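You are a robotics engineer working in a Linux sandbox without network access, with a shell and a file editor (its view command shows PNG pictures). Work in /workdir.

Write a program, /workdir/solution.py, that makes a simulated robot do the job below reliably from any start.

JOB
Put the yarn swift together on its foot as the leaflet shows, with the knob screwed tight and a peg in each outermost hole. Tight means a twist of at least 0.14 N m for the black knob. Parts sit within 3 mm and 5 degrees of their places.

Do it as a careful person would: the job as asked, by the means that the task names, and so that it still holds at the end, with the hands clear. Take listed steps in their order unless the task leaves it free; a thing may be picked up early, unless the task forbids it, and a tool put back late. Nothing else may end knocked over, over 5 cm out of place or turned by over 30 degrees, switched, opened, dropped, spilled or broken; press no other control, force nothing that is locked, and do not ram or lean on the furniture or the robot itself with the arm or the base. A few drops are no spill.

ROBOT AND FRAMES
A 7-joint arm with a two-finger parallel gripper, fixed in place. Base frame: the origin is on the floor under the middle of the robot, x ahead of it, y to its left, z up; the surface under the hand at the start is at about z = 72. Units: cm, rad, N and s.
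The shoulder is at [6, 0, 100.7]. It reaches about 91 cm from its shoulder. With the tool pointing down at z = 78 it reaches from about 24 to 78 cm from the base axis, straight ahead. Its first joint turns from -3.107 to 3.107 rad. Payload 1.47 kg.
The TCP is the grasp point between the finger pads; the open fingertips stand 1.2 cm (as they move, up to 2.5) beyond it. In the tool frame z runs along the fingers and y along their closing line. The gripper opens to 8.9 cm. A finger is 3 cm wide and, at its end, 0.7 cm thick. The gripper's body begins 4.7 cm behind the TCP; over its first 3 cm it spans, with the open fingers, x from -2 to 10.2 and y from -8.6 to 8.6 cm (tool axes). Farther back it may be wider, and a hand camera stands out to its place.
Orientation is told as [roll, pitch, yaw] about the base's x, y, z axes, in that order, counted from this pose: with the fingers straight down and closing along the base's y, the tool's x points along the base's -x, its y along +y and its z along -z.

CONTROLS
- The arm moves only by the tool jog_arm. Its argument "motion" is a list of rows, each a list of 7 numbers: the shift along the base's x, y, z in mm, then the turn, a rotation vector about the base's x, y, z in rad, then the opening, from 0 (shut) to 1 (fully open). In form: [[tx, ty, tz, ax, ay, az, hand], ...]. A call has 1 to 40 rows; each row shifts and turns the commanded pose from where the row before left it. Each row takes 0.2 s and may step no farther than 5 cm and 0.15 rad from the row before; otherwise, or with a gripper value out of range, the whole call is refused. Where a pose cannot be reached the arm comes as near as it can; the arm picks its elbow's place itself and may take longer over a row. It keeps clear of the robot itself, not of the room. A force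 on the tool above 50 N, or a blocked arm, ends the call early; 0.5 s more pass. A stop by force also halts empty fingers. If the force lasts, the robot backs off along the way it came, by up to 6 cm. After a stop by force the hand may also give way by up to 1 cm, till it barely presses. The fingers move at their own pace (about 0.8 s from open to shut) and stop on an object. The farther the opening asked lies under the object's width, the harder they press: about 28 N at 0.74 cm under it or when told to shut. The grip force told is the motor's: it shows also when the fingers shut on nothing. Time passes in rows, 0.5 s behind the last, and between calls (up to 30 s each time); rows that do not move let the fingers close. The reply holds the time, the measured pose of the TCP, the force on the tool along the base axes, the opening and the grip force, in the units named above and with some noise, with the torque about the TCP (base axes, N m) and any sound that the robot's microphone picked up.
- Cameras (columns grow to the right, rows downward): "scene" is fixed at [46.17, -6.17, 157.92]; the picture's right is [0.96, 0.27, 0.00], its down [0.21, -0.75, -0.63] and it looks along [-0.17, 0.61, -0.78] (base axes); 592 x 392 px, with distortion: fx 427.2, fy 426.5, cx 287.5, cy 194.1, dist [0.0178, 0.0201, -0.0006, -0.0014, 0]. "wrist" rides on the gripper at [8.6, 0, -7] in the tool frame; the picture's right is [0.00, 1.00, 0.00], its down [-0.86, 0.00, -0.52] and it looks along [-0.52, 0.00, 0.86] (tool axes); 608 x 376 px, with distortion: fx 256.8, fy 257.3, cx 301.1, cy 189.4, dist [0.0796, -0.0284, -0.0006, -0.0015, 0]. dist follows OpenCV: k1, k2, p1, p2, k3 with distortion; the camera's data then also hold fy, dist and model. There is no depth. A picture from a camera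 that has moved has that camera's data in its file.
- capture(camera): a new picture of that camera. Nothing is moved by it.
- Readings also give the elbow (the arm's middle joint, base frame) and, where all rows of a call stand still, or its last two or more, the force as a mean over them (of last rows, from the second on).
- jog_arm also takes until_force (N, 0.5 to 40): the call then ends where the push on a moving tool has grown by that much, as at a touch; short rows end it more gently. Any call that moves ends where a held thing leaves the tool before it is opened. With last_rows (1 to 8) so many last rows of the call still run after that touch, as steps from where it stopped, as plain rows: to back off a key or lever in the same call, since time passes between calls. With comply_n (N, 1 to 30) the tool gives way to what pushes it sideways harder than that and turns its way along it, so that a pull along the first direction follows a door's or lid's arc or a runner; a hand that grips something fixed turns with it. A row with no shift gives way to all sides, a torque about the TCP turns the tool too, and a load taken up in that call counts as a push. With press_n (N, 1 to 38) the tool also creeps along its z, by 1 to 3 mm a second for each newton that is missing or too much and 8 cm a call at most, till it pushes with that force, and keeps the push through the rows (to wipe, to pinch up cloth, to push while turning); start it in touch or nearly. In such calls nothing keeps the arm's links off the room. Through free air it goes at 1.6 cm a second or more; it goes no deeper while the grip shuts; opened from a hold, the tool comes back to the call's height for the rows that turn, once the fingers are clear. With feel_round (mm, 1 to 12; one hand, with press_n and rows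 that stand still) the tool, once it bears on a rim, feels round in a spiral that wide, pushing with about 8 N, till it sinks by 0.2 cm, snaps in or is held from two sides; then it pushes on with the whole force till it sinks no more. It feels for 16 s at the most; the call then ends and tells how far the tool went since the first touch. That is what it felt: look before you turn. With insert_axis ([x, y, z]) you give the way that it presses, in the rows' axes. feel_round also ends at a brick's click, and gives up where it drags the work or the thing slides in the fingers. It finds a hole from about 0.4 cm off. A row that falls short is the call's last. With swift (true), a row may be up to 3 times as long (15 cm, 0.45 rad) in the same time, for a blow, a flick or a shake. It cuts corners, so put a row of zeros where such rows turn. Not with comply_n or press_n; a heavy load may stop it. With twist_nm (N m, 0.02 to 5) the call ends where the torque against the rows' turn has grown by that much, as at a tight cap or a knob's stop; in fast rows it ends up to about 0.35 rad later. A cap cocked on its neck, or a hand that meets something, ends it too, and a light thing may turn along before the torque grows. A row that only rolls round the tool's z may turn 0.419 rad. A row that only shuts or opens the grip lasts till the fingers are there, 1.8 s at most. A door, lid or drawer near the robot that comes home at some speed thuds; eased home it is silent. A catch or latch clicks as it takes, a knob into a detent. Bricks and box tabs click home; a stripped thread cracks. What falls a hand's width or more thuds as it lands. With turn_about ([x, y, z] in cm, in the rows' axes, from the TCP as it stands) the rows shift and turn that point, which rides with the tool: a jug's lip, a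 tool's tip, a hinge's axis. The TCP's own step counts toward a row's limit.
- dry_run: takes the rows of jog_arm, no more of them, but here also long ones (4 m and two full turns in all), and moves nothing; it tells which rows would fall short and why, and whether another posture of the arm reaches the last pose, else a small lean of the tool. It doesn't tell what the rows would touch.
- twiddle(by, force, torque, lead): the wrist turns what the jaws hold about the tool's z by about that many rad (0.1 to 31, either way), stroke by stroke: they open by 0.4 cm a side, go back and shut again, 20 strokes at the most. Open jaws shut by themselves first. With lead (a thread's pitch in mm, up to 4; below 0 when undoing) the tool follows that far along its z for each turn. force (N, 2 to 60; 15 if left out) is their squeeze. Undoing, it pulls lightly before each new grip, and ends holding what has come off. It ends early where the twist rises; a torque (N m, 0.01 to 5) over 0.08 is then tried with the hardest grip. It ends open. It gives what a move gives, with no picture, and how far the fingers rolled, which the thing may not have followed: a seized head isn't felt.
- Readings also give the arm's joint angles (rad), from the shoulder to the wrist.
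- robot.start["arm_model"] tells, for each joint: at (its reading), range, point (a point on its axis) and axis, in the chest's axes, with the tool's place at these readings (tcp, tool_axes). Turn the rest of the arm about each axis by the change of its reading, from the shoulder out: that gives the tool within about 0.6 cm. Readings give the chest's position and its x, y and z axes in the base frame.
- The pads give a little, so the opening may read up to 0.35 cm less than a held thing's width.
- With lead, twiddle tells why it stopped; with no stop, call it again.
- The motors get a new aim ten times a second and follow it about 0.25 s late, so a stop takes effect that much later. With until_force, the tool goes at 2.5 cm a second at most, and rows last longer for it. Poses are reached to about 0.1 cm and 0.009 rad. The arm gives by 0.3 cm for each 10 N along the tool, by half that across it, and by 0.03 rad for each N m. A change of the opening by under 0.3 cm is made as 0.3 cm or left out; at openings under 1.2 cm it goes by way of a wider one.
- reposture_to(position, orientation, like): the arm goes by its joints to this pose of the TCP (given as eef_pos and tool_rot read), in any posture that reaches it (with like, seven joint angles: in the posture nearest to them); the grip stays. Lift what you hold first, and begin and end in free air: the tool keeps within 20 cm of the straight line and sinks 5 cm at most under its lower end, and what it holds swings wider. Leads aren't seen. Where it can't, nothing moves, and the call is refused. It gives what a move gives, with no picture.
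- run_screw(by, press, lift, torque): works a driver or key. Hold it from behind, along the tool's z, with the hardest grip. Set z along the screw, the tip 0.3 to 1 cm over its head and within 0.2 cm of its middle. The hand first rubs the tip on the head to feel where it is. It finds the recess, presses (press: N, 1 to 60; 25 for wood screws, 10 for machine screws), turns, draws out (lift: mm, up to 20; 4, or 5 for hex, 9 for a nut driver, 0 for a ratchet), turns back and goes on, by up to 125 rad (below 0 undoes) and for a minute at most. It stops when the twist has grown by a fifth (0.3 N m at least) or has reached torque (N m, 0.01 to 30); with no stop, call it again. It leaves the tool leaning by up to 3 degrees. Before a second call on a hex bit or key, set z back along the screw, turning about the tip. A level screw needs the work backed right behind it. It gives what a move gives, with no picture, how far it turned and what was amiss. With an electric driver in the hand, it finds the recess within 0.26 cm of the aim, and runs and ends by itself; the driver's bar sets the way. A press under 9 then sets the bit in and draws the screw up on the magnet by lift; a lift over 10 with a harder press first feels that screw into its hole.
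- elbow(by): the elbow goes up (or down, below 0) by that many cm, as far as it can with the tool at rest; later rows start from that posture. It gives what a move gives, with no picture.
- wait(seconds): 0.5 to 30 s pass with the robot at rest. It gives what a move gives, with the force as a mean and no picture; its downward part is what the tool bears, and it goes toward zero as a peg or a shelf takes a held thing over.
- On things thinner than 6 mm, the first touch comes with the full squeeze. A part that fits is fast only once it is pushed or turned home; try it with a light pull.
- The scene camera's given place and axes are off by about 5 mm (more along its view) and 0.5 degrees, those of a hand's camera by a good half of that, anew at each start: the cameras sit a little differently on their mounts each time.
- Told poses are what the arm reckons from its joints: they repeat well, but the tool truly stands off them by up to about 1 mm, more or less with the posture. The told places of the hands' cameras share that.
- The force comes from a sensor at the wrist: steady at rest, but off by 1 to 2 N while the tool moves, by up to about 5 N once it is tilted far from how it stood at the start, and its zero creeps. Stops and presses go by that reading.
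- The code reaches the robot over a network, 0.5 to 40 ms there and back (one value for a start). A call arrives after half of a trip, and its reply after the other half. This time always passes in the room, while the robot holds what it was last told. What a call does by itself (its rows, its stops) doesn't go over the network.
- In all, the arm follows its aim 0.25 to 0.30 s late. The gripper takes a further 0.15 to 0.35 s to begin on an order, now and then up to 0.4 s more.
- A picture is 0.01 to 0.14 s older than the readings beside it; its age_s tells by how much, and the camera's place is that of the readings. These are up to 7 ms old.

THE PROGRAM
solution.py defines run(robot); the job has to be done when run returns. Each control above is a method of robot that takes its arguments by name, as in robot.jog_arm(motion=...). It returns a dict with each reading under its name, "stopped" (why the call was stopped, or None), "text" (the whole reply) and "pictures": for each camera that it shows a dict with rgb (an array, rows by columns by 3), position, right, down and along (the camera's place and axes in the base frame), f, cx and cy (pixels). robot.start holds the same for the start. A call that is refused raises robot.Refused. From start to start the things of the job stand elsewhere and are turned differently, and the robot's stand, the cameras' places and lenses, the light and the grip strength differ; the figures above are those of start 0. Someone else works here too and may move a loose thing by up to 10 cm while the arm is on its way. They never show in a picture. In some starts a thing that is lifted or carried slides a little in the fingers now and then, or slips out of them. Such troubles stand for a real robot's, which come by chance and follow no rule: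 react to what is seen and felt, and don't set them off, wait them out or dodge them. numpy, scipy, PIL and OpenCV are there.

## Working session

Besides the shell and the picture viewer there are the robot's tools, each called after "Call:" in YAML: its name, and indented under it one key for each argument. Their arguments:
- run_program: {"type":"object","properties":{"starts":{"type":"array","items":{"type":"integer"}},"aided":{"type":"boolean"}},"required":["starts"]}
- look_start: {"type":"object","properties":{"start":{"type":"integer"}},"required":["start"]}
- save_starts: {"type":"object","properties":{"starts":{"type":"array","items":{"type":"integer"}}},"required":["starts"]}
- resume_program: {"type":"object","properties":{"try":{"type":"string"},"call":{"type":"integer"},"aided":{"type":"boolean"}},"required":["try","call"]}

Start 0 reads:
clock: 0.0
eef_pos: [20.31, 30.58, 106.37]
tool_rot: [0.002, 0.0, 0.0]
contact_force: [0.0, 0.0, 0.0]
wrist_torque: [0.0, 0.0, 0.0]
gripper_width: 8.88
finger_force: 0.0
joint angles: [1.112, -0.482, 0.017, 2.22, 0.009, 1.401, -2.016]
elbow: [1.99, -7.99, 129.09]
chest position: [0.01, 0.0, 100.68]
chest axes: [[1.0, 0.0, 0.0], [0.0, 1.0, 0.0], [0.0, 0.0, 1.0]]
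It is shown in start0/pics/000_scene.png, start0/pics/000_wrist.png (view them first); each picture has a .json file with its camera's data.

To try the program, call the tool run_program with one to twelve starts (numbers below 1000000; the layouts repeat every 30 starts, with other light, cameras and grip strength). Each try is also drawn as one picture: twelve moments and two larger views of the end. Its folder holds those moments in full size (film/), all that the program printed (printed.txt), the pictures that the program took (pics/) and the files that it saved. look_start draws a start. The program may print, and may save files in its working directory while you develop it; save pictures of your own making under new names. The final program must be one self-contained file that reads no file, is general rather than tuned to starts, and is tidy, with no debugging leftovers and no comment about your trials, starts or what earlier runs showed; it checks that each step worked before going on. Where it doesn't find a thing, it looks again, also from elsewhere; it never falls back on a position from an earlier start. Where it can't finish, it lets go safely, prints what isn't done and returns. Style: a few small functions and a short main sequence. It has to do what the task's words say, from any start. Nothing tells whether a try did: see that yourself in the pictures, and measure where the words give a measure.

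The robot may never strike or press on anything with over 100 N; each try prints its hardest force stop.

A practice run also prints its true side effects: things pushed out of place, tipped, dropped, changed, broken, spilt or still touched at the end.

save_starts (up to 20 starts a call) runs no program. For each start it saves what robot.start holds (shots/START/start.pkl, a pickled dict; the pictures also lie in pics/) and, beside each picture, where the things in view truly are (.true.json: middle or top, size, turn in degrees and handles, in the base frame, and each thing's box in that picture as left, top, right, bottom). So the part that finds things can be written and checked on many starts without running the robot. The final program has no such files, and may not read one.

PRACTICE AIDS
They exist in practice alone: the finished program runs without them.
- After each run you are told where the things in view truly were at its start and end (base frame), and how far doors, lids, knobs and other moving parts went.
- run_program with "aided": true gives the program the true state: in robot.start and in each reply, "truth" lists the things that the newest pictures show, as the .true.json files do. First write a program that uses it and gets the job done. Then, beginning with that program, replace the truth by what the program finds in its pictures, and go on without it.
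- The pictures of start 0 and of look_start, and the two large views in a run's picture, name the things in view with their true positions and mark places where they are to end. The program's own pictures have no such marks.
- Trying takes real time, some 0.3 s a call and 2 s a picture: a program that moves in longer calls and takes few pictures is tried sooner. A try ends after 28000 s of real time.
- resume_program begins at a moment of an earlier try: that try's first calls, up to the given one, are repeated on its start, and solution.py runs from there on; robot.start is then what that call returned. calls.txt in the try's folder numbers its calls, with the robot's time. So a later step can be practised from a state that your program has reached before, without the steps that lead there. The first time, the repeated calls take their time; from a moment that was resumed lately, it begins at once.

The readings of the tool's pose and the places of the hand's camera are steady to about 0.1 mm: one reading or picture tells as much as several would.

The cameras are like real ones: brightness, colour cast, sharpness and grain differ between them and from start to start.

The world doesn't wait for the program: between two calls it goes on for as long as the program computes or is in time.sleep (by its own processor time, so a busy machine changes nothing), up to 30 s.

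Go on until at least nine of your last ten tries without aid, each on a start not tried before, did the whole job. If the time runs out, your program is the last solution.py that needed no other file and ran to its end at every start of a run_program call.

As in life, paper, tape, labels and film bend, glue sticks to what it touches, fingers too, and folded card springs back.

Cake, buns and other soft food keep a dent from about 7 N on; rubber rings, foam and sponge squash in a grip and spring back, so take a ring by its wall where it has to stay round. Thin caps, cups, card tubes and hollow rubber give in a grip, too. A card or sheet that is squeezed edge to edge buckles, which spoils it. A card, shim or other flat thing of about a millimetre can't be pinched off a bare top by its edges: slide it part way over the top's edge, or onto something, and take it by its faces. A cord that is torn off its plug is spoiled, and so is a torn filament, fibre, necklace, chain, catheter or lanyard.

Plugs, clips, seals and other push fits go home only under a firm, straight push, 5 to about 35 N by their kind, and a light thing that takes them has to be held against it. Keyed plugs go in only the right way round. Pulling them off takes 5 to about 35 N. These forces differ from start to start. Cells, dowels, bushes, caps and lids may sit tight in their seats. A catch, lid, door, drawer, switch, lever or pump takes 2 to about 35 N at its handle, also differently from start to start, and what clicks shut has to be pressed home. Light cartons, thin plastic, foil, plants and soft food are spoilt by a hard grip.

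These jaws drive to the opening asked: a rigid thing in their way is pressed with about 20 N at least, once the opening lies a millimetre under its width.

```bash
cd /workdir; ls -laR . | head -50; cat start0/pics/*.json; nproc; free -g; python3 -c "import cv2, scipy, numpy; print(cv2.__version__, scipy.__version__, numpy.__version__)"
```

```text
.:
total 16
drwxr-xr-x  4 agent agent 4096 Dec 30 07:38 .
drwxr-xr-x 22 root  root  4096 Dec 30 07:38 ..
drwxr-xr-x  2 agent agent 4096 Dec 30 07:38 pics
drwxr-xr-x  3 agent agent 4096 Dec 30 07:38 start0

./pics:
total 8
drwxr-xr-x 2 agent agent 4096 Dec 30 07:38 .
drwxr-xr-x 4 agent agent 4096 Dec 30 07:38 ..

./start0:
total 12
drwxr-xr-x 3 agent agent 4096 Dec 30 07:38 .
drwxr-xr-x 4 agent agent 4096 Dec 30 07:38 ..
drwxr-xr-x 2 agent agent 4096 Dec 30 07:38 pics

./start0/pics:
total 740
drwxr-xr-x 2 agent agent   4096 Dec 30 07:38 .
drwxr-xr-x 3 agent agent   4096 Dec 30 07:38 ..
-rw-r--r-- 1 agent agent    274 Jan  1  1970 000_scene.json
-rw-r--r-- 1 agent agent 393370 Jan  1  1970 000_scene.png
-rw-r--r-- 1 agent agent    274 Jan  1  1970 000_wrist.json
-rw-r--r-- 1 agent agent 343041 Jan  1  1970 000_wrist.png
{"position": [46.17, -6.17, 157.92], "right": [0.9629, 0.2698, 0.0], "down": [0.2094, -0.7474, -0.6305], "along": [-0.1701, 0.6071, -0.7762], "f": 427.2, "cx": 287.5, "cy": 194.1, "fy": 426.5, "dist": [0.0178, 0.0201, -0.0006, -0.0014, 0], "model": "radial", "age_s": 0.061}{"position": [11.72, 30.59, 113.35], "right": [-0.0003, 1.0, 0.0012], "down": [0.8559, -0.0004, 0.5171], "along": [0.5171, 0.0011, -0.8559], "f": 256.8, "cx": 301.1, "cy": 189.4, "fy": 257.3, "dist": [0.0796, -0.0284, -0.0006, -0.0015, 0], "model": "radial", "age_s": 0.022}2
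               total        used        free      shared  buff/cache   available
Mem:               3           0           3           0           0           3
Swap:              0           0           0
4.12.0 1.16.1 2.3.5
```

View /workdir/start0/pics/000_scene.png

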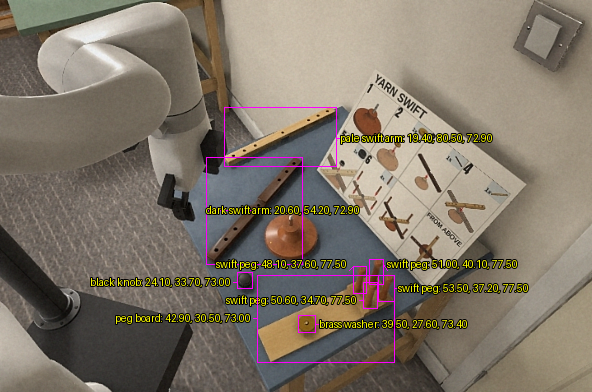

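View /workdir/start0/pics/000_wrist.png

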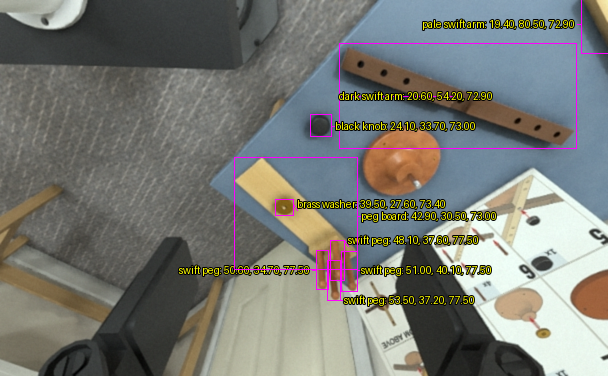

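Call:
save_starts:
  starts: [0,1,2,3,4,5,6,7,8,9,10,11,12,13,14]

```text
shots/0: start.pkl, pics/000_scene.true.json, pics/000_wrist.true.json
shots/1: start.pkl, pics/000_scene.true.json, pics/000_wrist.true.json
shots/2: start.pkl, pics/000_scene.true.json, pics/000_wrist.true.json
shots/3: start.pkl, pics/000_scene.true.json, pics/000_wrist.true.json
shots/4: start.pkl, pics/000_scene.true.json, pics/000_wrist.true.json
shots/5: start.pkl, pics/000_scene.true.json, pics/000_wrist.true.json
shots/6: start.pkl, pics/000_scene.true.json, pics/000_wrist.true.json
shots/7: start.pkl, pics/000_scene.true.json, pics/000_wrist.true.json
shots/8: start.pkl, pics/000_scene.true.json, pics/000_wrist.true.json
shots/9: start.pkl, pics/000_scene.true.json, pics/000_wrist.true.json
shots/10: start.pkl, pics/000_scene.true.json, pics/000_wrist.true.json
shots/11: start.pkl, pics/000_scene.true.json, pics/000_wrist.true.json
shots/12: start.pkl, pics/000_scene.true.json, pics/000_wrist.true.json
shots/13: start.pkl, pics/000_scene.true.json, pics/000_wrist.true.json
shots/14: start.pkl, pics/000_scene.true.json, pics/000_wrist.true.json
```

Call:
look_start:
  start: 1

```text
clock: 0.0
eef_pos: [19.16, 48.35, 106.21]
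tool_rot: [0.0, 0.0, 0.0]
contact_force: [0.0, 0.0, 0.0]
wrist_torque: [0.0, 0.0, 0.0]
gripper_width: 8.89
finger_force: 0.1
joint angles: [1.3, 0.075, 0.005, 1.681, 0.0, 1.388, -1.836]
elbow: [8.01, 7.21, 129.51]
chest position: [0.01, 0.0, 100.69]
chest axes: [[1.0, 0.0, 0.0], [0.0, 1.0, 0.0], [0.0, 0.0, 1.0]]
pictures: runs/002_start1/pics/000_scene.png, runs/002_start1/pics/000_wrist.png
```

```bash
cd /workdir; ls -R shots/0 runs; cat shots/0/pics/000_scene.true.json; echo; cat shots/0/pics/000_wrist.true.json; python3 -c "
import pickle
d=pickle.load(open('shots/0/start.pkl','rb'))
for k,v in d.items():
    if k=='pictures':
        for c,p in v.items(): print(c,{a:(b if a!='rgb' else b.shape) for a,b in p.items()})
    else: print(k,repr(v))
"
```

```text
runs:
002_start1

runs/002_start1:
pics

runs/002_start1/pics:
000_scene.json
000_scene.png
000_wrist.json
000_wrist.png

shots/0:
pics
start.pkl

shots/0/pics:
000_scene.json
000_scene.png
000_scene.true.json
000_wrist.json
000_wrist.png
000_wrist.true.json
{"time_s": 0.0, "things": [{"name": "brass washer", "centre": [39.5, 27.6, 73.4], "size": [3.4, 3.4, 0.5], "yaw": -49.0, "tilt": 0, "foot_top_z": [73.2, 73.7], "box": [298, 315, 315, 332]}, {"name": "dark swift arm", "centre": [20.6, 54.2, 72.9], "size": [2.6, 37.0, 1.8], "yaw": -18.0, "tilt": 0, "foot_top_z": [72.0, 73.8], "box": [206, 157, 302, 264]}, {"name": "pale swift arm", "centre": [19.4, 80.5, 72.9], "size": [2.6, 37.0, 1.8], "yaw": -40.0, "tilt": 0, "foot_top_z": [72.0, 73.8], "box": [224, 107, 336, 166]}, {"name": "swift peg", "centre": [53.5, 37.2, 77.5], "size": [1.8, 1.8, 10.0], "yaw": -49.0, "tilt": 0, "foot_top_z": [72.5, 82.5], "box": [378, 275, 394, 301]}, {"name": "swift peg", "centre": [51.0, 40.1, 77.5], "size": [1.8, 1.8, 10.0], "yaw":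 -49.0, "tilt": 0, "foot_top_z": [72.5, 82.5], "box": [369, 259, 383, 284]}, {"name": "swift peg", "centre": [50.6, 34.7, 77.5], "size": [1.8, 1.8, 10.0], "yaw": -49.0, "tilt": 0, "foot_top_z": [72.5, 82.5], "box": [363, 282, 377, 308]}, {"name": "swift peg", "centre": [48.1, 37.6, 77.5], "size": [1.8, 1.8, 10.0], "yaw": -49.0, "tilt": 0, "foot_top_z": [72.5, 82.5], "box": [353, 266, 366, 293]}, {"name": "black knob", "centre": [24.1, 33.7, 73.0], "size": [3.1, 3.1, 2.0], "yaw": 82.0, "tilt": 0, "foot_top_z": [72.0, 74.0], "box": [237, 272, 252, 288]}, {"name": "peg board", "centre": [42.9, 30.5, 73.0], "size": [7.0, 28.0, 2.0], "yaw": -49.0, "tilt": 0, "foot_top_z": [72.0, 74.0], "box": [257, 275, 394, 362]}]}
{"time_s": 0.0, "things": [{"name": "brass washer", "centre": [39.5, 27.6, 73.4], "size": [3.4, 3.4, 0.5], "yaw": -49.0, "tilt": 0, "foot_top_z": [73.2, 73.7], "box": [275, 199, 293, 215]}, {"name": "dark swift arm", "centre": [20.6, 54.2, 72.9], "size": [2.6, 37.0, 1.8], "yaw": -18.0, "tilt": 0, "foot_top_z": [72.0, 73.8], "box": [339, 43, 576, 148]}, {"name": "pale swift arm", "centre": [19.4, 80.5, 72.9], "size": [2.6, 37.0, 1.8], "yaw": -40.0, "tilt": 0, "foot_top_z": [72.0, 73.8], "box": [581, -4, 611, 53]}, {"name": "swift peg", "centre": [53.5, 37.2, 77.5], "size": [1.8, 1.8, 10.0], "yaw": -49.0, "tilt": 0, "foot_top_z": [72.5, 82.5], "box": [327, 260, 340, 300]}, {"name": "swift peg", "centre": [51.0, 40.1, 77.5], "size": [1.8, 1.8, 10.0], "yaw": -49.0, "tilt": 0, "foot_top_z": [72.5, 82.5], "box": [341, 251, 357, 291]}, {"name": "swift peg", "centre": [50.6, 34.7, 77.5], "size": [1.8, 1.8, 10.0], "yaw": -49.0, "tilt": 0, "foot_top_z": [72.5, 82.5], "box": [316, 250, 328, 289]}, {"name": "swift peg", "centre": [48.1, 37.6, 77.5], "size": [1.8, 1.8, 10.0],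 "yaw": -49.0, "tilt": 0, "foot_top_z": [72.5, 82.5], "box": [330, 240, 344, 280]}, {"name": "black knob", "centre": [24.1, 33.7, 73.0], "size": [3.1, 3.1, 2.0], "yaw": 82.0, "tilt": 0, "foot_top_z": [72.0, 74.0], "box": [310, 114, 331, 136]}, {"name": "peg board", "centre": [42.9, 30.5, 73.0], "size": [7.0, 28.0, 2.0], "yaw": -49.0, "tilt": 0, "foot_top_z": [72.0, 74.0], "box": [234, 157, 357, 269]}]}stopped None
text 'clock: 0.0\neef_pos: [20.31, 30.58, 106.37]\ntool_rot: [0.002, 0.0, 0.0]\ncontact_force: [0.0, 0.0, 0.0]\nwrist_torque: [0.0, 0.0, 0.0]\ngripper_width: 8.88\nfinger_force: 0.0\njoint angles: [1.112, -0.482, 0.017, 2.22, 0.009, 1.401, -2.016]\nelbow: [1.99, -7.99, 129.09]\nchest position: [0.01, 0.0, 100.68]\nchest axes: [[1.0, 0.0, 0.0], [0.0, 1.0, 0.0], [0.0, 0.0, 1.0]]'
clock 0.0
eef_pos [20.31, 30.58, 106.37]
tool_rot [0.002, 0.0, 0.0]
contact_force [0.0, 0.0, 0.0]
wrist_torque [0.0, 0.0, 0.0]
gripper_width 8.88
finger_force 0.0
joint angles [1.112, -0.482, 0.017, 2.22, 0.009, 1.401, -2.016]
elbow [1.99, -7.99, 129.09]
chest position [0.01, 0.0, 100.68]
chest axes [[1.0, 0.0, 0.0], [0.0, 1.0, 0.0], [0.0, 0.0, 1.0]]
scene {'position': array([ 46.17,  -6.17, 157.92]), 'right': array([0.9629, 0.2698, 0.    ]), 'down': array([ 0.2094, -0.7474, -0.6305]), 'along': array([-0.1701,  0.6071, -0.7762]), 'f': 427.2, 'cx': 287.5, 'cy': 194.1, 'fy': 426.5, 'dist': array([ 0.0178,  0.0201, -0.0006, -0.0014,  0.    ]), 'model': 'radial', 'age_s': 0.061, 'rgb': (392, 592, 3)}
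wrist {'position': array([ 11.72,  30.59, 113.35]), 'right': array([-3.0e-04,  1.0e+00,  1.2e-03]), 'down': array([ 8.559e-01, -4.000e-04,  5.171e-01]), 'along': array([ 0.5171,  0.0011, -0.8559]), 'f': 256.8, 'cx': 301.1, 'cy': 189.4, 'fy': 257.3, 'dist': array([ 0.0796, -0.0284, -0.0006, -0.0015,  0.    ]), 'model': 'radial', 'age_s': 0.022, 'rgb': (376, 608, 3)}
arm_model {'at': [1.11125, -0.48171, 0.01676, 2.22006, 0.0082, 1.4022, -2.01655], 'range': [[-3.05433, 3.05433], [-2.02458, 2.05949], [-3.05433, 3.05433], [-0.05236, 3.15905], [-3.05433, 3.05433], [-1.65806, 3.10669], [-3.05433, 3.05433]], 'point': [[6.0, 0.0, 0.0], [6.0, 0.0, 0.0], [-0.02, -12.17, 25.96], [1.96, -7.96, 28.4], [17.03, 23.7, 30.33], [17.03, 23.7, 30.33], [20.31, 30.57, 20.64]], 'axis': [[0.0, 0.0, 1.0], [-0.8963, 0.4435, 0.0], [-0.2055, -0.4153, 0.8862], [-0.9027, 0.4301, -0.0078], [0.4253, 0.8896, -0.1667], [-0.9022, 0.4314, 0.0003], [0.0002, 0.0012, -1.0]], 'slides': [False, False, False, False, False, False, False], 'tcp': [20.32, 30.59, 5.66], 'tool_axes': [[-1.0, 0.0003, -0.0002], [0.0003, 1.0, 0.0012], [0.0002, 0.0012, -1.0]]}
```

View /workdir/runs/002_start1/pics/000_scene.png

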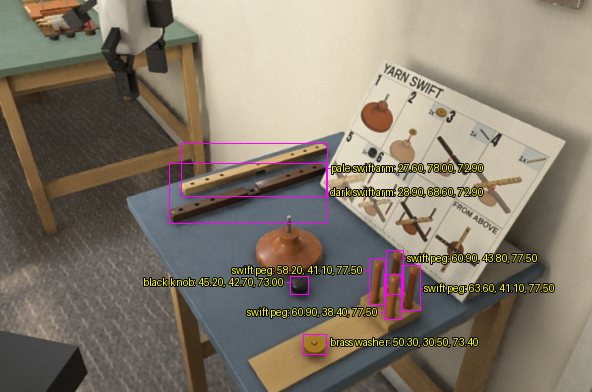

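```bash
cd /workdir; mkdir -p dev tmp; cat > dev/mont.py <<'E'
import pickle, numpy as np, cv2, sys
def mont(ims, cols):
    h=max(i.shape[0] for i in ims); w=max(i.shape[1] for i in ims)
    rows=(len(ims)+cols-1)//cols
    M=np.zeros((rows*h,cols*w,3),np.uint8)
    for k,i in enumerate(ims):
        M[(k//cols)*h:(k//cols)*h+i.shape[0],(k%cols)*w:(k%cols)*w+i.shape[1]]=i
    return M
if __name__=='__main__':
  for cam in ['scene','wrist']:
    for g,rng in enumerate([range(0,9),range(9,15)]):
        ims=[]
        for s in rng:
            d=pickle.load(open(f'shots/{s}/start.pkl','rb'))
            im=np.ascontiguousarray(d['pictures'][cam]['rgb'][:,:,::-1])
            cv2.putText(im,str(s),(5,25),0,0.9,(0,255,255),2)
            ims.append(im)
        cv2.imwrite(f'tmp/m_{cam}{g}.png',mont(ims,3))
E
python3 dev/mont.py; python3 - <<'E'
import pickle, json
for s in range(15):
    d=pickle.load(open(f'/workdir/shots/{s}/start.pkl','rb'))
    print(s,d['eef_pos'],d['tool_rot'],d['chest position'],d['joint angles'],d['pictures']['scene']['position'],d['pictures']['scene']['rgb'].shape,d['pictures']['wrist']['rgb'].shape,d['pictures']['wrist']['f'], d['pictures']['wrist']['position']-d['eef_pos'])
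    T={}
    for c in ['scene','wrist']:
        for t in json.load(open(f'/workdir/shots/{s}/pics/000_{c}.true.json'))['things']:
            T[(t['name'],tuple(t['centre']))]=t
    for k,t in sorted(T.items()):
        print('    ',t['name'],t['centre'],t['size'],t['yaw'],t['tilt'],t['foot_top_z'])
E
```

```text
0 [20.31, 30.58, 106.37] [0.002, 0.0, 0.0] [0.01, 0.0, 100.68] [1.112, -0.482, 0.017, 2.22, 0.009, 1.401, -2.016] [ 46.17  -6.17 157.92] (392, 592, 3) (376, 608, 3) 256.8 [-8.59  0.01  6.98]
     black knob [24.1, 33.7, 73.0] [3.1, 3.1, 2.0] 82.0 0 [72.0, 74.0]
     brass washer [39.5, 27.6, 73.4] [3.4, 3.4, 0.5] -49.0 0 [73.2, 73.7]
     dark swift arm [20.6, 54.2, 72.9] [2.6, 37.0, 1.8] -18.0 0 [72.0, 73.8]
     pale swift arm [19.4, 80.5, 72.9] [2.6, 37.0, 1.8] -40.0 0 [72.0, 73.8]
     peg board [42.9, 30.5, 73.0] [7.0, 28.0, 2.0] -49.0 0 [72.0, 74.0]
     swift peg [48.1, 37.6, 77.5] [1.8, 1.8, 10.0] -49.0 0 [72.5, 82.5]
     swift peg [50.6, 34.7, 77.5] [1.8, 1.8, 10.0] -49.0 0 [72.5, 82.5]
     swift peg [51.0, 40.1, 77.5] [1.8, 1.8, 10.0] -49.0 0 [72.5, 82.5]
     swift peg [53.5, 37.2, 77.5] [1.8, 1.8, 10.0] -49.0 0 [72.5, 82.5]
1 [19.16, 48.35, 106.21] [0.0, 0.0, 0.0] [0.01, 0.0, 100.69] [1.3, 0.075, 0.005, 1.681, 0.0, 1.388, -1.836] [ 58.4  -20.1  136.99] (392, 592, 3) (376, 608, 3) 256.8 [-8.68  0.01  6.99]
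     black knob [45.2, 42.7, 73.0] [3.1, 3.1, 2.0] 135.0 0 [72.0, 74.0]
     brass washer [50.3, 30.5, 73.4] [3.4, 3.4, 0.5] -45.0 0 [73.2, 73.7]
     dark swift arm [28.9, 68.6, 72.9] [2.6, 37.0, 1.8] -46.0 0 [72.0, 73.8]
     pale swift arm [27.6, 78.0, 72.9] [2.6, 37.0, 1.8] -47.0 0 [72.0, 73.8]
     swift peg [58.2, 41.1, 77.5] [1.8, 1.8, 10.0] -45.0 0 [72.5, 82.5]
     swift peg [60.9, 38.4, 77.5] [1.8, 1.8, 10.0] -45.0 0 [72.5, 82.5]
     swift peg [60.9, 43.8, 77.5] [1.8, 1.8, 10.0] -45.0 0 [72.5, 82.5]
     swift peg [63.6, 41.1, 77.5] [1.8, 1.8, 10.0] -45.0 0 [72.5, 82.5]
2 [16.61, 43.89, 106.4] [0.0, 0.0, 0.0] [0.0, -0.0, 100.69] [1.326, -0.094, 0.007, 1.868, 0.002, 1.37, -1.81] [ 40.78  -6.8  155.76] (392, 592, 3) (376, 608, 3) 256.8 [-8.59  0.01  7.03]
     black knob [38.1, 60.8, 73.0] [3.1, 3.1, 2.0] 179.0 0 [72.0, 74.0]
     brass washer [48.3, 31.1, 73.4] [3.4, 3.4, 0.5] -51.0 0 [73.2, 73.7]
     dark swift arm [22.7, 63.1, 72.9] [2.6, 37.0, 1.8] -48.0 0 [72.0, 73.8]
     pale swift arm [19.6, 71.3, 72.9] [2.6, 37.0, 1.8] -47.0 0 [72.0, 73.8]
     swift peg [57.2, 40.8, 77.5] [1.8, 1.8, 10.0] -51.0 0 [72.5, 82.5]
     swift peg [59.6, 37.9, 77.5] [1.8, 1.8, 10.0] -51.0 0 [72.5, 82.5]
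     swift peg [60.1, 43.2, 77.5] [1.8, 1.8, 10.0] -51.0 0 [72.5, 82.5]
     swift peg [62.5, 40.3, 77.5] [1.8, 1.8, 10.0] -51.0 0 [72.5, 82.5]
3 [45.81, -0.65, 106.85] [0.0, -0.002, 0.0] [0.02, -0.01, 100.7] [1.407, -0.728, -1.005, 1.993, -0.597, 1.588, -2.615] [ 76.91 -20.51 147.06] (392, 592, 3) (376, 608, 3) 256.8 [-8.65  0.04  6.98]
     black knob [33.6, 36.2, 73.0] [3.1, 3.1, 2.0] -106.0 0 [72.0, 74.0]
     brass washer [56.1, 21.0, 73.4] [3.4, 3.4, 0.5] -35.0 0 [73.2, 73.7]
     dark swift arm [41.2, 59.3, 72.9] [2.6, 37.0, 1.8] -46.0 0 [72.0, 73.8]
     pale swift arm [30.3, 60.2, 72.9] [2.6, 37.0, 1.8] -45.0 0 [72.0, 73.8]
     swift peg [62.2, 32.8, 77.5] [1.8, 1.8, 10.0] -35.0 0 [72.5, 82.5]
     swift peg [64.4, 35.9, 77.5] [1.8, 1.8, 10.0] -35.0 0 [72.5, 82.5]
     swift peg [65.3, 30.6, 77.5] [1.8, 1.8, 10.0] -35.0 0 [72.5, 82.5]
     swift peg [67.5, 33.6, 77.5] [1.8, 1.8, 10.0] -35.0 0 [72.5, 82.5]
4 [0.18, 46.26, 104.17] [0.0, 0.0, 0.002] [-0.01, 0.01, 100.71] [1.674, -0.045, 0.021, 1.878, 0.002, 1.309, -1.449] [ 65.68 -80.67 187.4 ] (392, 592, 3) (376, 608, 3) 256.8 [-8.63 -0.02  7.01]
     black knob [21.5, 33.9, 73.0] [3.1, 3.1, 2.0] 177.0 0 [72.0, 74.0]
     brass washer [42.9, 26.5, 73.4] [3.4, 3.4, 0.5] -28.0 0 [73.2, 73.7]
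     dark swift arm [27.5, 59.5, 72.9] [2.6, 37.0, 1.8] -47.0 0 [72.0, 73.8]
     pale swift arm [21.4, 64.9, 72.9] [2.6, 37.0, 1.8] -46.0 0 [72.0, 73.8]
     swift peg [47.3, 39.0, 77.5] [1.8, 1.8, 10.0] -28.0 0 [72.5, 82.5]
     swift peg [49.1, 42.4, 77.5] [1.8, 1.8, 10.0] -28.0 0 [72.5, 82.5]
     swift peg [50.7, 37.2, 77.5] [1.8, 1.8, 10.0] -28.0 0 [72.5, 82.5]
     swift peg [52.4, 40.6, 77.5] [1.8, 1.8, 10.0] -28.0 0 [72.5, 82.5]
5 [24.97, 46.73, 104.89] [0.002, 0.0, 0.0] [-0.0, -0.01, 100.7] [1.183, 0.084, 0.002, 1.705, 0.0, 1.351, -1.957] [ 65.86 -28.13 181.88] (392, 592, 3) (376, 608, 3) 256.8 [-8.62  0.    7.01]
     black knob [29.7, 52.1, 73.0] [3.1, 3.1, 2.0] -130.0 0 [72.0, 74.0]
     brass washer [50.0, 30.3, 73.4] [3.4, 3.4, 0.5] -52.0 0 [73.2, 73.7]
     dark swift arm [30.5, 63.8, 72.9] [2.6, 37.0, 1.8] -48.0 0 [72.0, 73.8]
     pale swift arm [29.6, 73.3, 72.9] [2.6, 37.0, 1.8] -46.0 0 [72.0, 73.8]
     swift peg [59.1, 39.9, 77.5] [1.8, 1.8, 10.0] -52.0 0 [72.5, 82.5]
     swift peg [61.5, 36.9, 77.5] [1.8, 1.8, 10.0] -52.0 0 [72.5, 82.5]
     swift peg [62.1, 42.3, 77.5] [1.8, 1.8, 10.0] -52.0 0 [72.5, 82.5]
     swift peg [64.4, 39.3, 77.5] [1.8, 1.8, 10.0] -52.0 0 [72.5, 82.5]
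6 [25.08, 41.75, 100.3] [0.0, 0.0, 0.0] [-0.0, -0.0, 100.71] [1.136, -0.056, 0.005, 2.0, 0.0, 1.197, -2.0] [ 50.31 -27.49 138.16] (392, 592, 3) (376, 608, 3) 256.8 [-8.63  0.05  7.02]
     black knob [39.5, 31.2, 73.0] [3.1, 3.1, 2.0] -159.0 0 [72.0, 74.0]
     brass washer [47.7, 22.3, 73.4] [3.4, 3.4, 0.5] -36.0 0 [73.2, 73.7]
     dark swift arm [25.3, 56.4, 72.9] [2.6, 37.0, 1.8] -45.0 0 [72.0, 73.8]
     leaflet [60.3, 56.5, 85.3] [42.0, 19.3, 26.5] -42.0 0 [72.0, 98.5]
     pale swift arm [23.8, 64.3, 72.9] [2.6, 37.0, 1.8] -42.0 0 [72.0, 73.8]
     peg board [50.3, 26.0, 73.0] [7.0, 28.0, 2.0] -36.0 0 [72.0, 74.0]
     swift peg [53.9, 34.0, 77.5] [1.8, 1.8, 10.0] -36.0 0 [72.5, 82.5]
     swift peg [56.1, 37.1, 77.5] [1.8, 1.8, 10.0] -36.0 0 [72.5, 82.5]
     swift peg [56.9, 31.8, 77.5] [1.8, 1.8, 10.0] -36.0 0 [72.5, 82.5]
     swift peg [59.2, 34.9, 77.5] [1.8, 1.8, 10.0] -36.0 0 [72.5, 82.5]
7 [11.32, 36.03, 100.49] [0.002, 0.0, -0.003] [0.0, -0.01, 100.71] [1.419, -0.38, 0.003, 2.307, 0.002, 1.213, -1.717] [ 54.24 -21.65 147.24] (392, 592, 3) (376, 608, 3) 256.8 [-8.61  0.    6.98]
     black knob [21.3, 35.2, 73.0] [3.1, 3.1, 2.0] 165.0 0 [72.0, 74.0]
     brass washer [39.5, 20.6, 73.4] [3.4, 3.4, 0.5] -54.0 0 [73.2, 73.7]
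     dark swift arm [23.5, 54.1, 72.9] [2.6, 37.0, 1.8] -47.0 0 [72.0, 73.8]
     pale swift arm [16.8, 62.4, 72.9] [2.6, 37.0, 1.8] -47.0 0 [72.0, 73.8]
     swift peg [49.0, 29.8, 77.5] [1.8, 1.8, 10.0] -54.0 0 [72.5, 82.5]
     swift peg [51.2, 26.7, 77.5] [1.8, 1.8, 10.0] -54.0 0 [72.5, 82.5]
     swift peg [52.1, 32.1, 77.5] [1.8, 1.8, 10.0] -54.0 0 [72.5, 82.5]
     swift peg [54.3, 29.0, 77.5] [1.8, 1.8, 10.0] -54.0 0 [72.5, 82.5]
8 [5.67, 36.88, 105.48] [0.0, 0.002, -0.002] [-0.0, 0.0, 100.7] [1.581, -0.375, -0.002, 2.161, 0.0, 1.356, -1.56] [ 41.47 -22.97 143.99] (392, 592, 3) (376, 608, 3) 256.8 [-8.68 -0.02  7.02]
     black knob [46.3, 18.4, 73.4] [3.1, 3.1, 2.0] -5.0 0 [72.4, 74.4]
     brass washer [50.9, 26.5, 73.4] [3.4, 3.4, 0.5] -47.0 0 [73.2, 73.7]
     dark swift arm [32.3, 43.2, 72.9] [2.6, 37.0, 1.8] -156.0 0 [72.0, 73.8]
     pale swift arm [22.2, 63.7, 72.9] [2.6, 37.0, 1.8] -44.0 0 [72.0, 73.8]
     swift peg [59.1, 36.9, 77.5] [1.8, 1.8, 10.0] -47.0 0 [72.5, 82.5]
     swift peg [61.7, 34.1, 77.5] [1.8, 1.8, 10.0] -47.0 0 [72.5, 82.5]
     swift peg [61.9, 39.5, 77.5] [1.8, 1.8, 10.0] -47.0 0 [72.5, 82.5]
     swift peg [64.5, 36.7, 77.5] [1.8, 1.8, 10.0] -47.0 0 [72.5, 82.5]
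9 [29.89, 33.41, 104.08] [0.0, 0.0, 0.0] [-0.01, -0.01, 100.7] [0.939, -0.23, 0.01, 2.072, 0.002, 1.302, -2.194] [-42.52  49.59 143.39] (392, 592, 3) (376, 608, 3) 256.8 [-8.63  0.04  7.  ]
     black knob [35.2, 50.1, 73.0] [3.1, 3.1, 2.0] 72.0 0 [72.0, 74.0]
     brass washer [37.9, 22.7, 73.4] [3.4, 3.4, 0.5] -52.0 0 [73.2, 73.7]
     dark swift arm [17.9, 56.6, 72.9] [2.6, 37.0, 1.8] -46.0 0 [72.0, 73.8]
     leaflet [53.2, 57.3, 85.3] [42.0, 19.3, 26.5] -46.0 0 [72.0, 98.5]
     pale swift arm [21.8, 71.6, 72.9] [2.6, 37.0, 1.8] 125.0 0 [72.0, 73.8]
     peg board [41.5, 25.5, 73.0] [7.0, 28.0, 2.0] -52.0 0 [72.0, 74.0]
     swift peg [47.1, 32.3, 77.5] [1.8, 1.8, 10.0] -52.0 0 [72.5, 82.5]
     swift peg [49.4, 29.3, 77.5] [1.8, 1.8, 10.0] -52.0 0 [72.5, 82.5]
     swift peg [50.1, 34.6, 77.5] [1.8, 1.8, 10.0] -52.0 0 [72.5, 82.5]
     swift peg [52.4, 31.6, 77.5] [1.8, 1.8, 10.0] -52.0 0 [72.5, 82.5]
10 [41.24, 33.91, 103.16] [0.0, 0.0, 0.0] [-0.0, 0.01, 100.68] [0.737, 0.035, 0.03, 1.815, -0.002, 1.292, -2.374] [ 43.5  -16.89 155.01] (392, 592, 3) (376, 608, 3) 256.8 [-8.65  0.02  7.01]
     black knob [54.9, 44.6, 73.0] [3.1, 3.1, 2.0] 6.0 0 [72.0, 74.0]
     brass washer [58.9, 16.4, 73.4] [3.4, 3.4, 0.5] -42.0 0 [73.2, 73.7]
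     dark swift arm [36.4, 55.1, 72.9] [2.6, 37.0, 1.8] -43.0 0 [72.0, 73.8]
     leaflet [70.9, 53.4, 85.3] [42.0, 19.3, 26.5] -47.0 0 [72.0, 98.5]
     pale swift arm [29.4, 60.1, 72.9] [2.6, 37.0, 1.8] -53.0 0 [72.0, 73.8]
     peg board [61.9, 19.8, 73.0] [7.0, 28.0, 2.0] -42.0 0 [72.0, 74.0]
     swift peg [66.3, 27.4, 77.5] [1.8, 1.8, 10.0] -42.0 0 [72.5, 82.5]
     swift peg [68.8, 30.2, 77.5] [1.8, 1.8, 10.0] -42.0 0 [72.5, 82.5]
     swift peg [69.1, 24.8, 77.5] [1.8, 1.8, 10.0] -42.0 0 [72.5, 82.5]
     swift peg [71.6, 27.6, 77.5] [1.8, 1.8, 10.0] -42.0 0 [72.5, 82.5]
11 [-1.15, 42.09, 107.05] [0.0, 0.0, 0.0] [0.01, -0.01, 100.71] [1.735, -0.176, 0.003, 1.934, 0.0, 1.384, -1.403] [ 44.92 -19.35 144.91] (392, 592, 3) (376, 608, 3) 256.8 [-8.65 -0.02  7.02]
     black knob [27.8, 58.4, 73.0] [3.1, 3.1, 2.0] -156.0 0 [72.0, 74.0]
     brass washer [39.2, 28.6, 73.4] [3.4, 3.4, 0.5] -46.0 0 [73.2, 73.7]
     dark swift arm [21.6, 65.2, 72.9] [2.6, 37.0, 1.8] -46.0 0 [72.0, 73.8]
     pale swift arm [18.8, 71.3, 72.9] [2.6, 37.0, 1.8] -47.0 0 [72.0, 73.8]
     swift peg [47.4, 39.0, 77.5] [1.8, 1.8, 10.0] -46.0 0 [72.5, 82.5]
     swift peg [50.0, 36.3, 77.5] [1.8, 1.8, 10.0] -46.0 0 [72.5, 82.5]
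     swift peg [50.1, 41.6, 77.5] [1.8, 1.8, 10.0] -46.0 0 [72.5, 82.5]
     swift peg [52.8, 38.9, 77.5] [1.8, 1.8, 10.0] -46.0 0 [72.5, 82.5]
12 [39.15, 1.25, 104.74] [0.0, 0.002, 0.0] [-0.01, -0.01, 100.71] [1.246, -0.871, -0.806, 2.236, -0.585, 1.592, -2.499] [ 41.6   -6.33 167.75] (392, 592, 3) (376, 608, 3) 256.8 [-8.62  0.    7.02]
     black knob [49.0, 34.4, 73.4] [3.1, 3.1, 2.0] 39.0 0 [72.4, 74.4]
     brass washer [44.4, 31.4, 73.4] [3.4, 3.4, 0.5] -56.0 0 [73.2, 73.7]
     dark swift arm [27.9, 68.3, 72.9] [2.6, 37.0, 1.8] -46.0 0 [72.0, 73.8]
     pale swift arm [29.6, 80.0, 72.9] [2.6, 37.0, 1.8] 130.0 0 [72.0, 73.8]
     swift peg [54.2, 40.2, 77.5] [1.8, 1.8, 10.0] -56.0 0 [72.5, 82.5]
     swift peg [56.4, 37.1, 77.5] [1.8, 1.8, 10.0] -56.0 0 [72.5, 82.5]
     swift peg [57.4, 42.3, 77.5] [1.8, 1.8, 10.0] -56.0 0 [72.5, 82.5]
     swift peg [59.5, 39.2, 77.5] [1.8, 1.8, 10.0] -56.0 0 [72.5, 82.5]
13 [15.53, 44.28, 105.37] [0.0, 0.0, 0.0] [-0.01, -0.0, 100.7] [1.323, -0.089, 0.035, 1.892, 0.003, 1.34, -1.785] [ 42.67 -26.26 147.09] (392, 592, 3) (376, 608, 3) 256.8 [-8.63 -0.01  7.  ]
     black knob [37.3, 45.7, 73.0] [3.1, 3.1, 2.0] -128.0 0 [72.0, 74.0]
     brass washer [42.1, 16.8, 73.4] [3.4, 3.4, 0.5] -39.0 0 [73.2, 73.7]
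     dark swift arm [24.7, 46.8, 72.9] [2.6, 37.0, 1.8] -46.0 0 [72.0, 73.8]
     pale swift arm [23.4, 57.6, 72.9] [2.6, 37.0, 1.8] 148.0 0 [72.0, 73.8]
     swift peg [48.9, 28.1, 77.5] [1.8, 1.8, 10.0] -39.0 0 [72.5, 82.5]
     swift peg [51.3, 31.1, 77.5] [1.8, 1.8, 10.0] -39.0 0 [72.5, 82.5]
     swift peg [51.9, 25.7, 77.5] [1.8, 1.8, 10.0] -39.0 0 [72.5, 82.5]
     swift peg [54.3, 28.7, 77.5] [1.8, 1.8, 10.0] -39.0 0 [72.5, 82.5]
14 [39.19, -6.04, 106.66] [0.0, 0.0, 0.0] [0.02, 0.0, 100.7] [-1.592, -0.995, 0.843, 2.149, 0.688, 1.742, 2.238] [-21.85  55.98 152.2 ] (392, 592, 3) (376, 608, 3) 256.8 [-8.6   0.    6.98]
     black knob [48.4, 27.3, 73.0] [3.1, 3.1, 2.0] -102.0 0 [72.0, 74.0]
     brass washer [58.3, 22.7, 73.4] [3.4, 3.4, 0.5] -49.0 0 [73.2, 73.7]
     dark swift arm [36.1, 54.1, 72.9] [2.6, 37.0, 1.8] -48.0 0 [72.0, 73.8]
     pale swift arm [33.0, 63.0, 72.9] [2.6, 37.0, 1.8] -38.0 0 [72.0, 73.8]
     swift peg [67.0, 32.7, 77.5] [1.8, 1.8, 10.0] -49.0 0 [72.5, 82.5]
     swift peg [69.5, 29.8, 77.5] [1.8, 1.8, 10.0] -49.0 0 [72.5, 82.5]
     swift peg [69.9, 35.1, 77.5] [1.8, 1.8, 10.0] -49.0 0 [72.5, 82.5]
     swift peg [72.4, 32.2, 77.5] [1.8, 1.8, 10.0] -49.0 0 [72.5, 82.5]
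```

View /workdir/tmp/m_scene0.png

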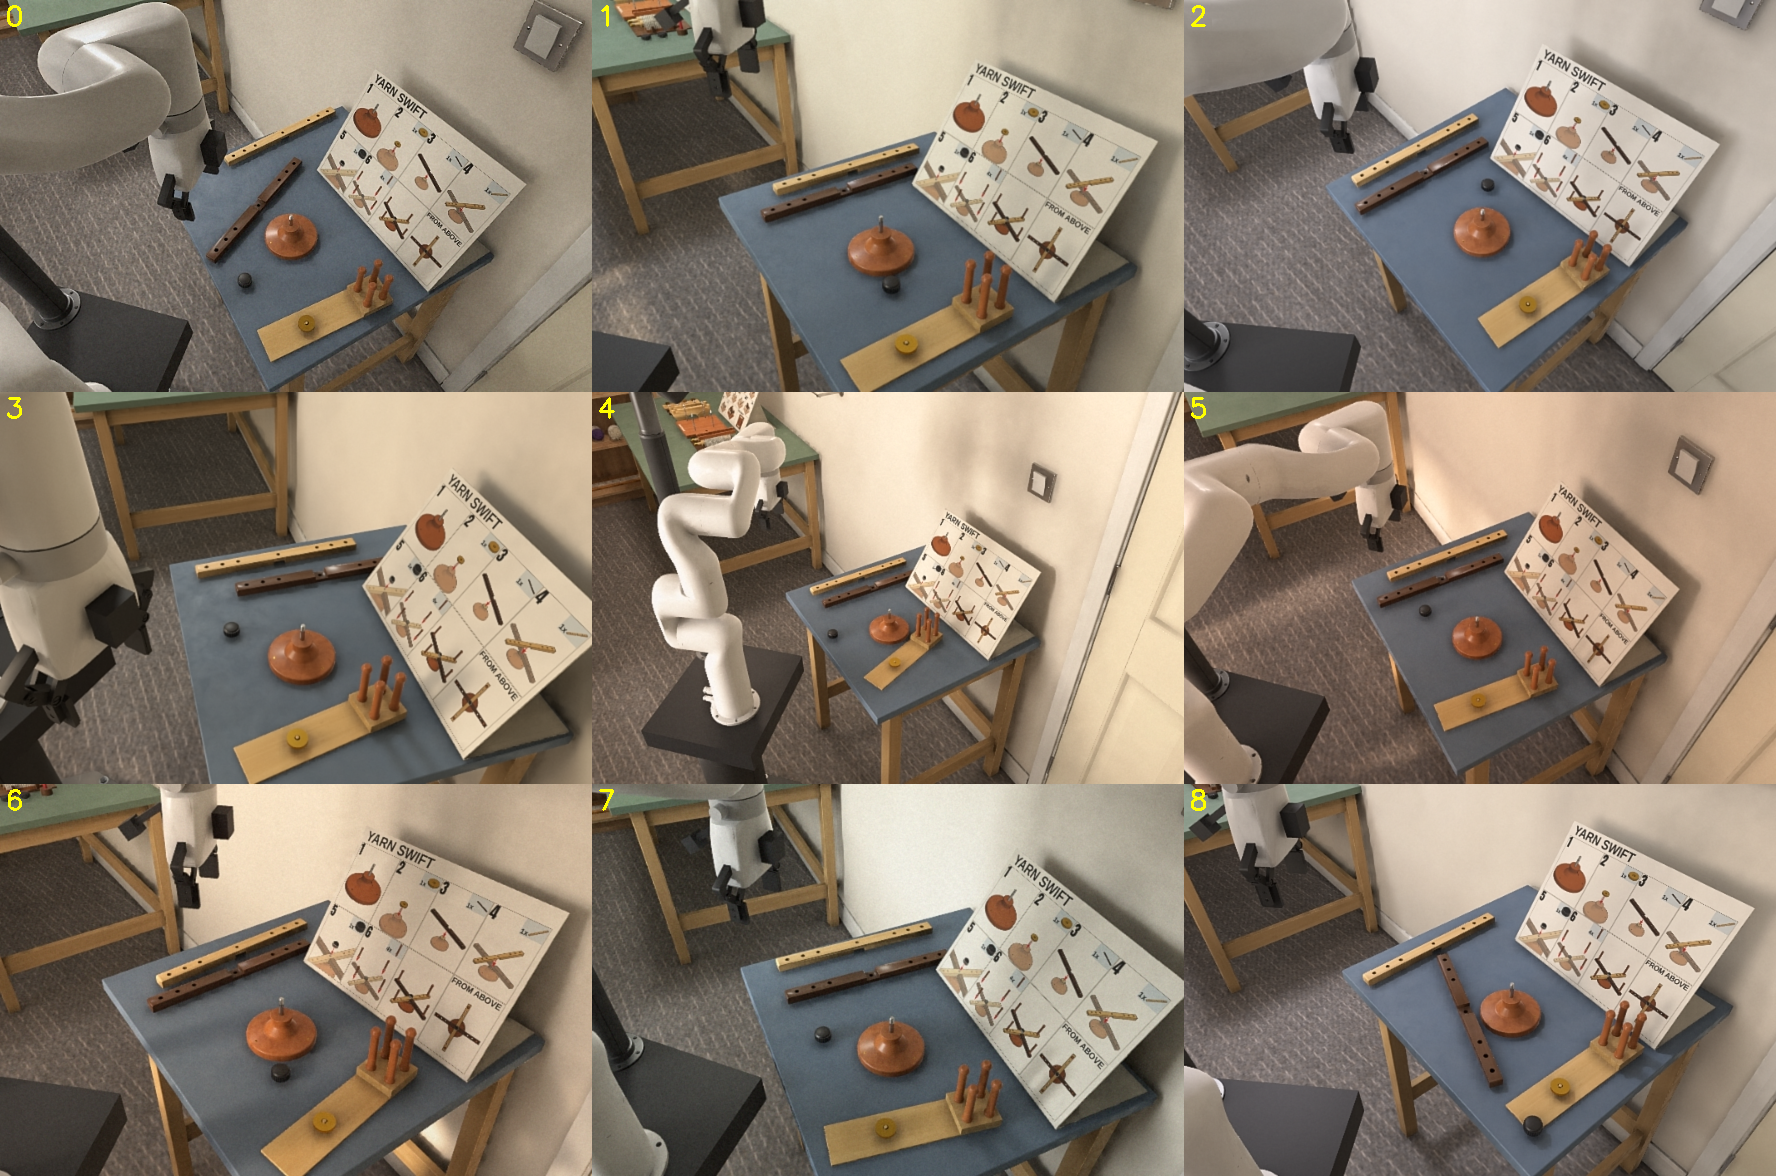

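View /workdir/tmp/m_wrist0.png

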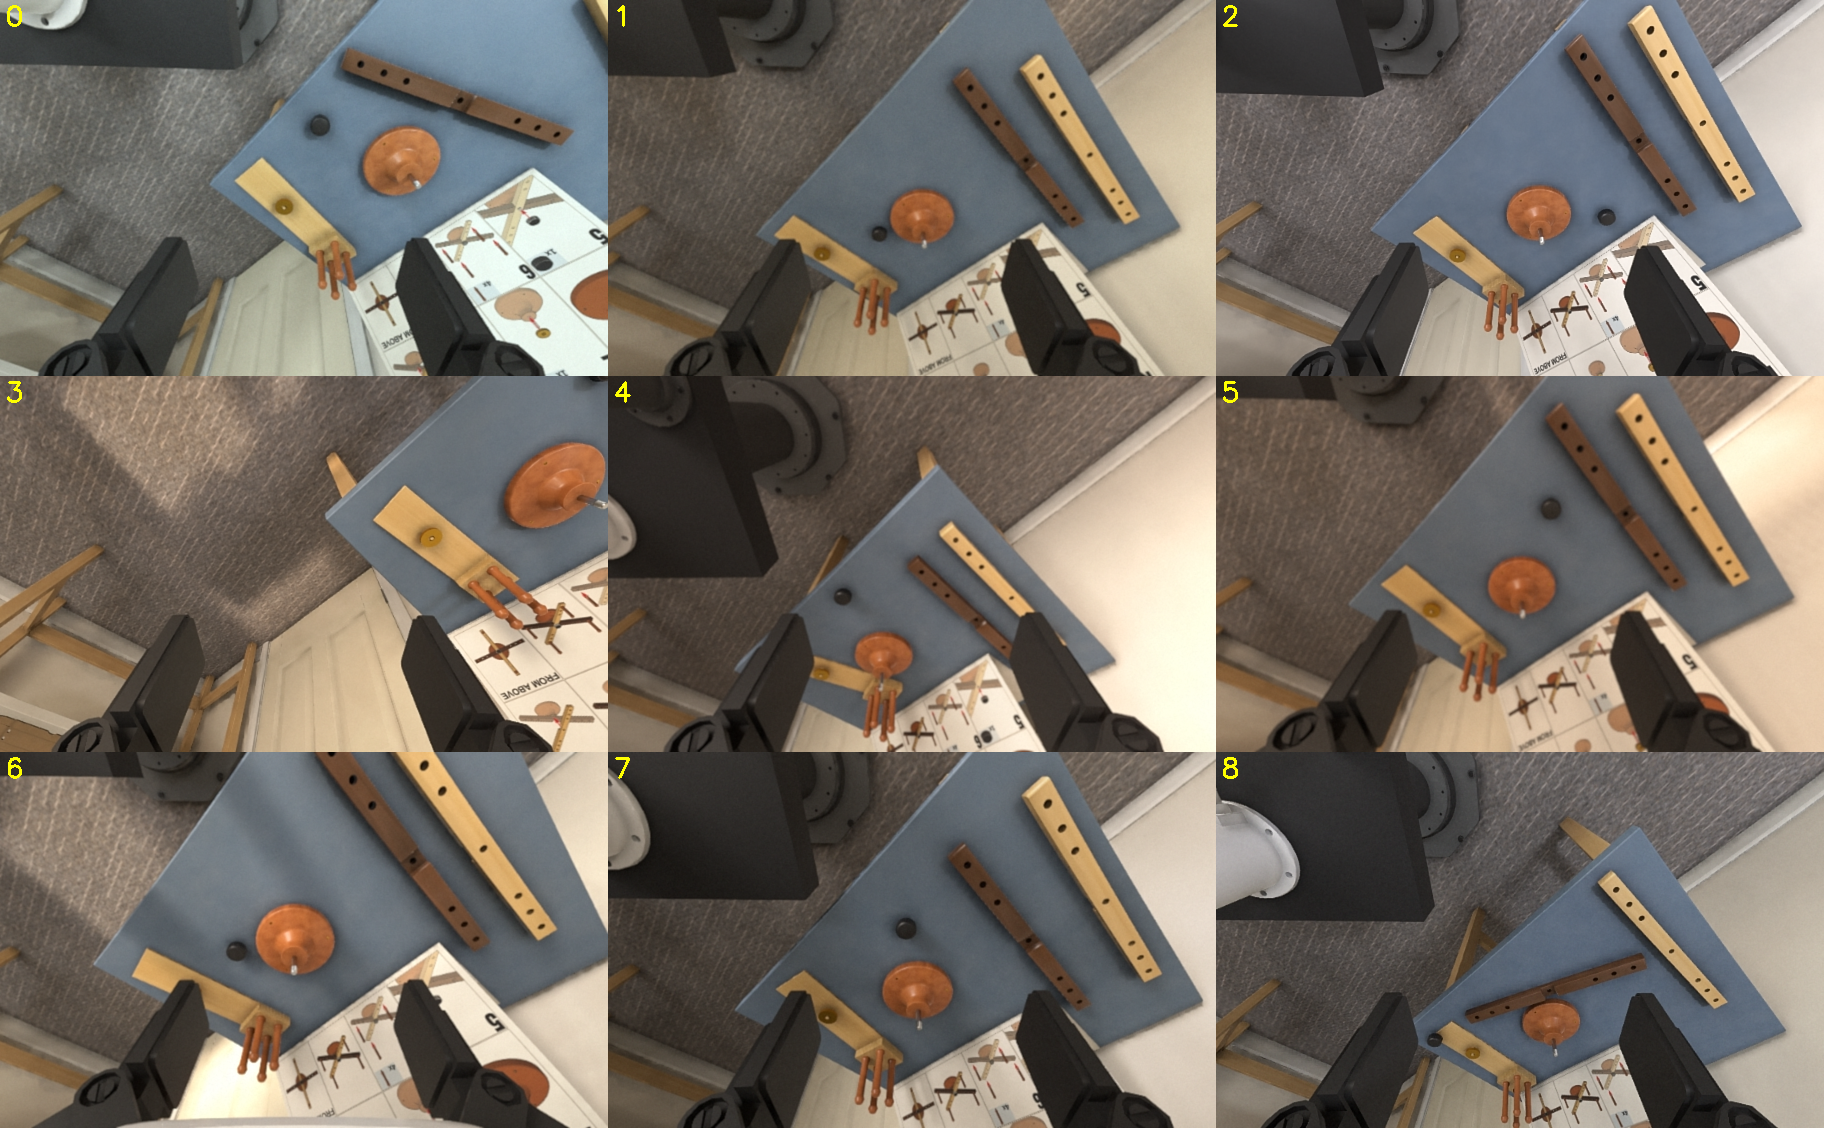

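```bash
cd /workdir; cat > dev/base.py <<'E'
import numpy as np, cv2, pickle
from scipy.spatial.transform import Rotation as Rot
R0 = np.diag([-1.0, 1.0, -1.0])
def tool_R(rpy):
    return Rot.from_euler('xyz', rpy).as_matrix() @ R0
class Arm:
    def __init__(s, robot):
        s.r = robot; s.last = robot.start; s.grip = min(1.0, robot.start['gripper_width']/8.88)
    @property
    def p(s): return np.array(s.last['eef_pos'], float)
    @property
    def R(s): return tool_R(s.last['tool_rot'])
    def jog(s, rows, **k):
        s.last = s.r.jog_arm(motion=[[float(v) for v in r] for r in rows], **k)
        return s.last
    def move(s, p=None, R=None, grip=None, step=4.0, turn=0.14, **k):
        if grip is not None: s.grip = grip
        d = np.zeros(3) if p is None else np.array(p, float) - s.p
        w = np.zeros(3) if R is None else Rot.from_matrix(R @ s.R.T).as_rotvec()
        n = int(max(1, np.ceil(np.linalg.norm(d)/step), np.ceil(np.linalg.norm(w)/turn)))
        rows = [[*(d*10/n), *(w/n), s.grip]]*n
        for i in range(0, n, 40):
            r = s.jog(rows[i:i+40], **k)
            if r['stopped']: break
        return r
def brief(r):
    return ' '.join(f"{k}={r.get(k)}" for k in ['clock','eef_pos','tool_rot','contact_force','wrist_torque','gripper_width','finger_force','stopped'])
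E
cat dev/base.py > solution.py; cat >> solution.py <<'E'
def cam_pose(target, dist, yaw, pitch):
    R = Rot.from_euler('z', yaw).as_matrix() @ Rot.from_euler('y', pitch).as_matrix() @ R0
    along = R @ np.array([-0.52,0,0.86])
    c = np.array(target) - dist*along
    return c - R @ np.array([8.6,0,-7]), R
def run(robot):
    a = Arm(robot)
    P = []
    def snap(name):
        r = robot.capture(camera='wrist'); P.append((name, r)); print(name, brief(r), r['joint angles'])
    yaw = np.radians(48)
    f = np.array([np.cos(yaw), np.sin(yaw), 0]); l = np.array([-f[1], f[0], 0])
    c = np.array([60.3,56.5,85.3])
    up = f*0.55+np.array([0,0,0.83])
    r = a.move(*cam_pose(c, 30, yaw, -0.4)); print(r['text'], list(r.keys()), list(r.get('pictures',{})))
    snap('leaf')
    for u in (7,-7):
        for v in (-11,11):
            a.move(*cam_pose(c+u*up+v*l, 19, yaw, -0.3)); snap(f'leaf{u}{v}')
    a.move([35,40,100], tool_R([0,0,yaw])); snap('over')
    pickle.dump(P, open('expl.pkl','wb'))
E
```

```text
(no output)
```

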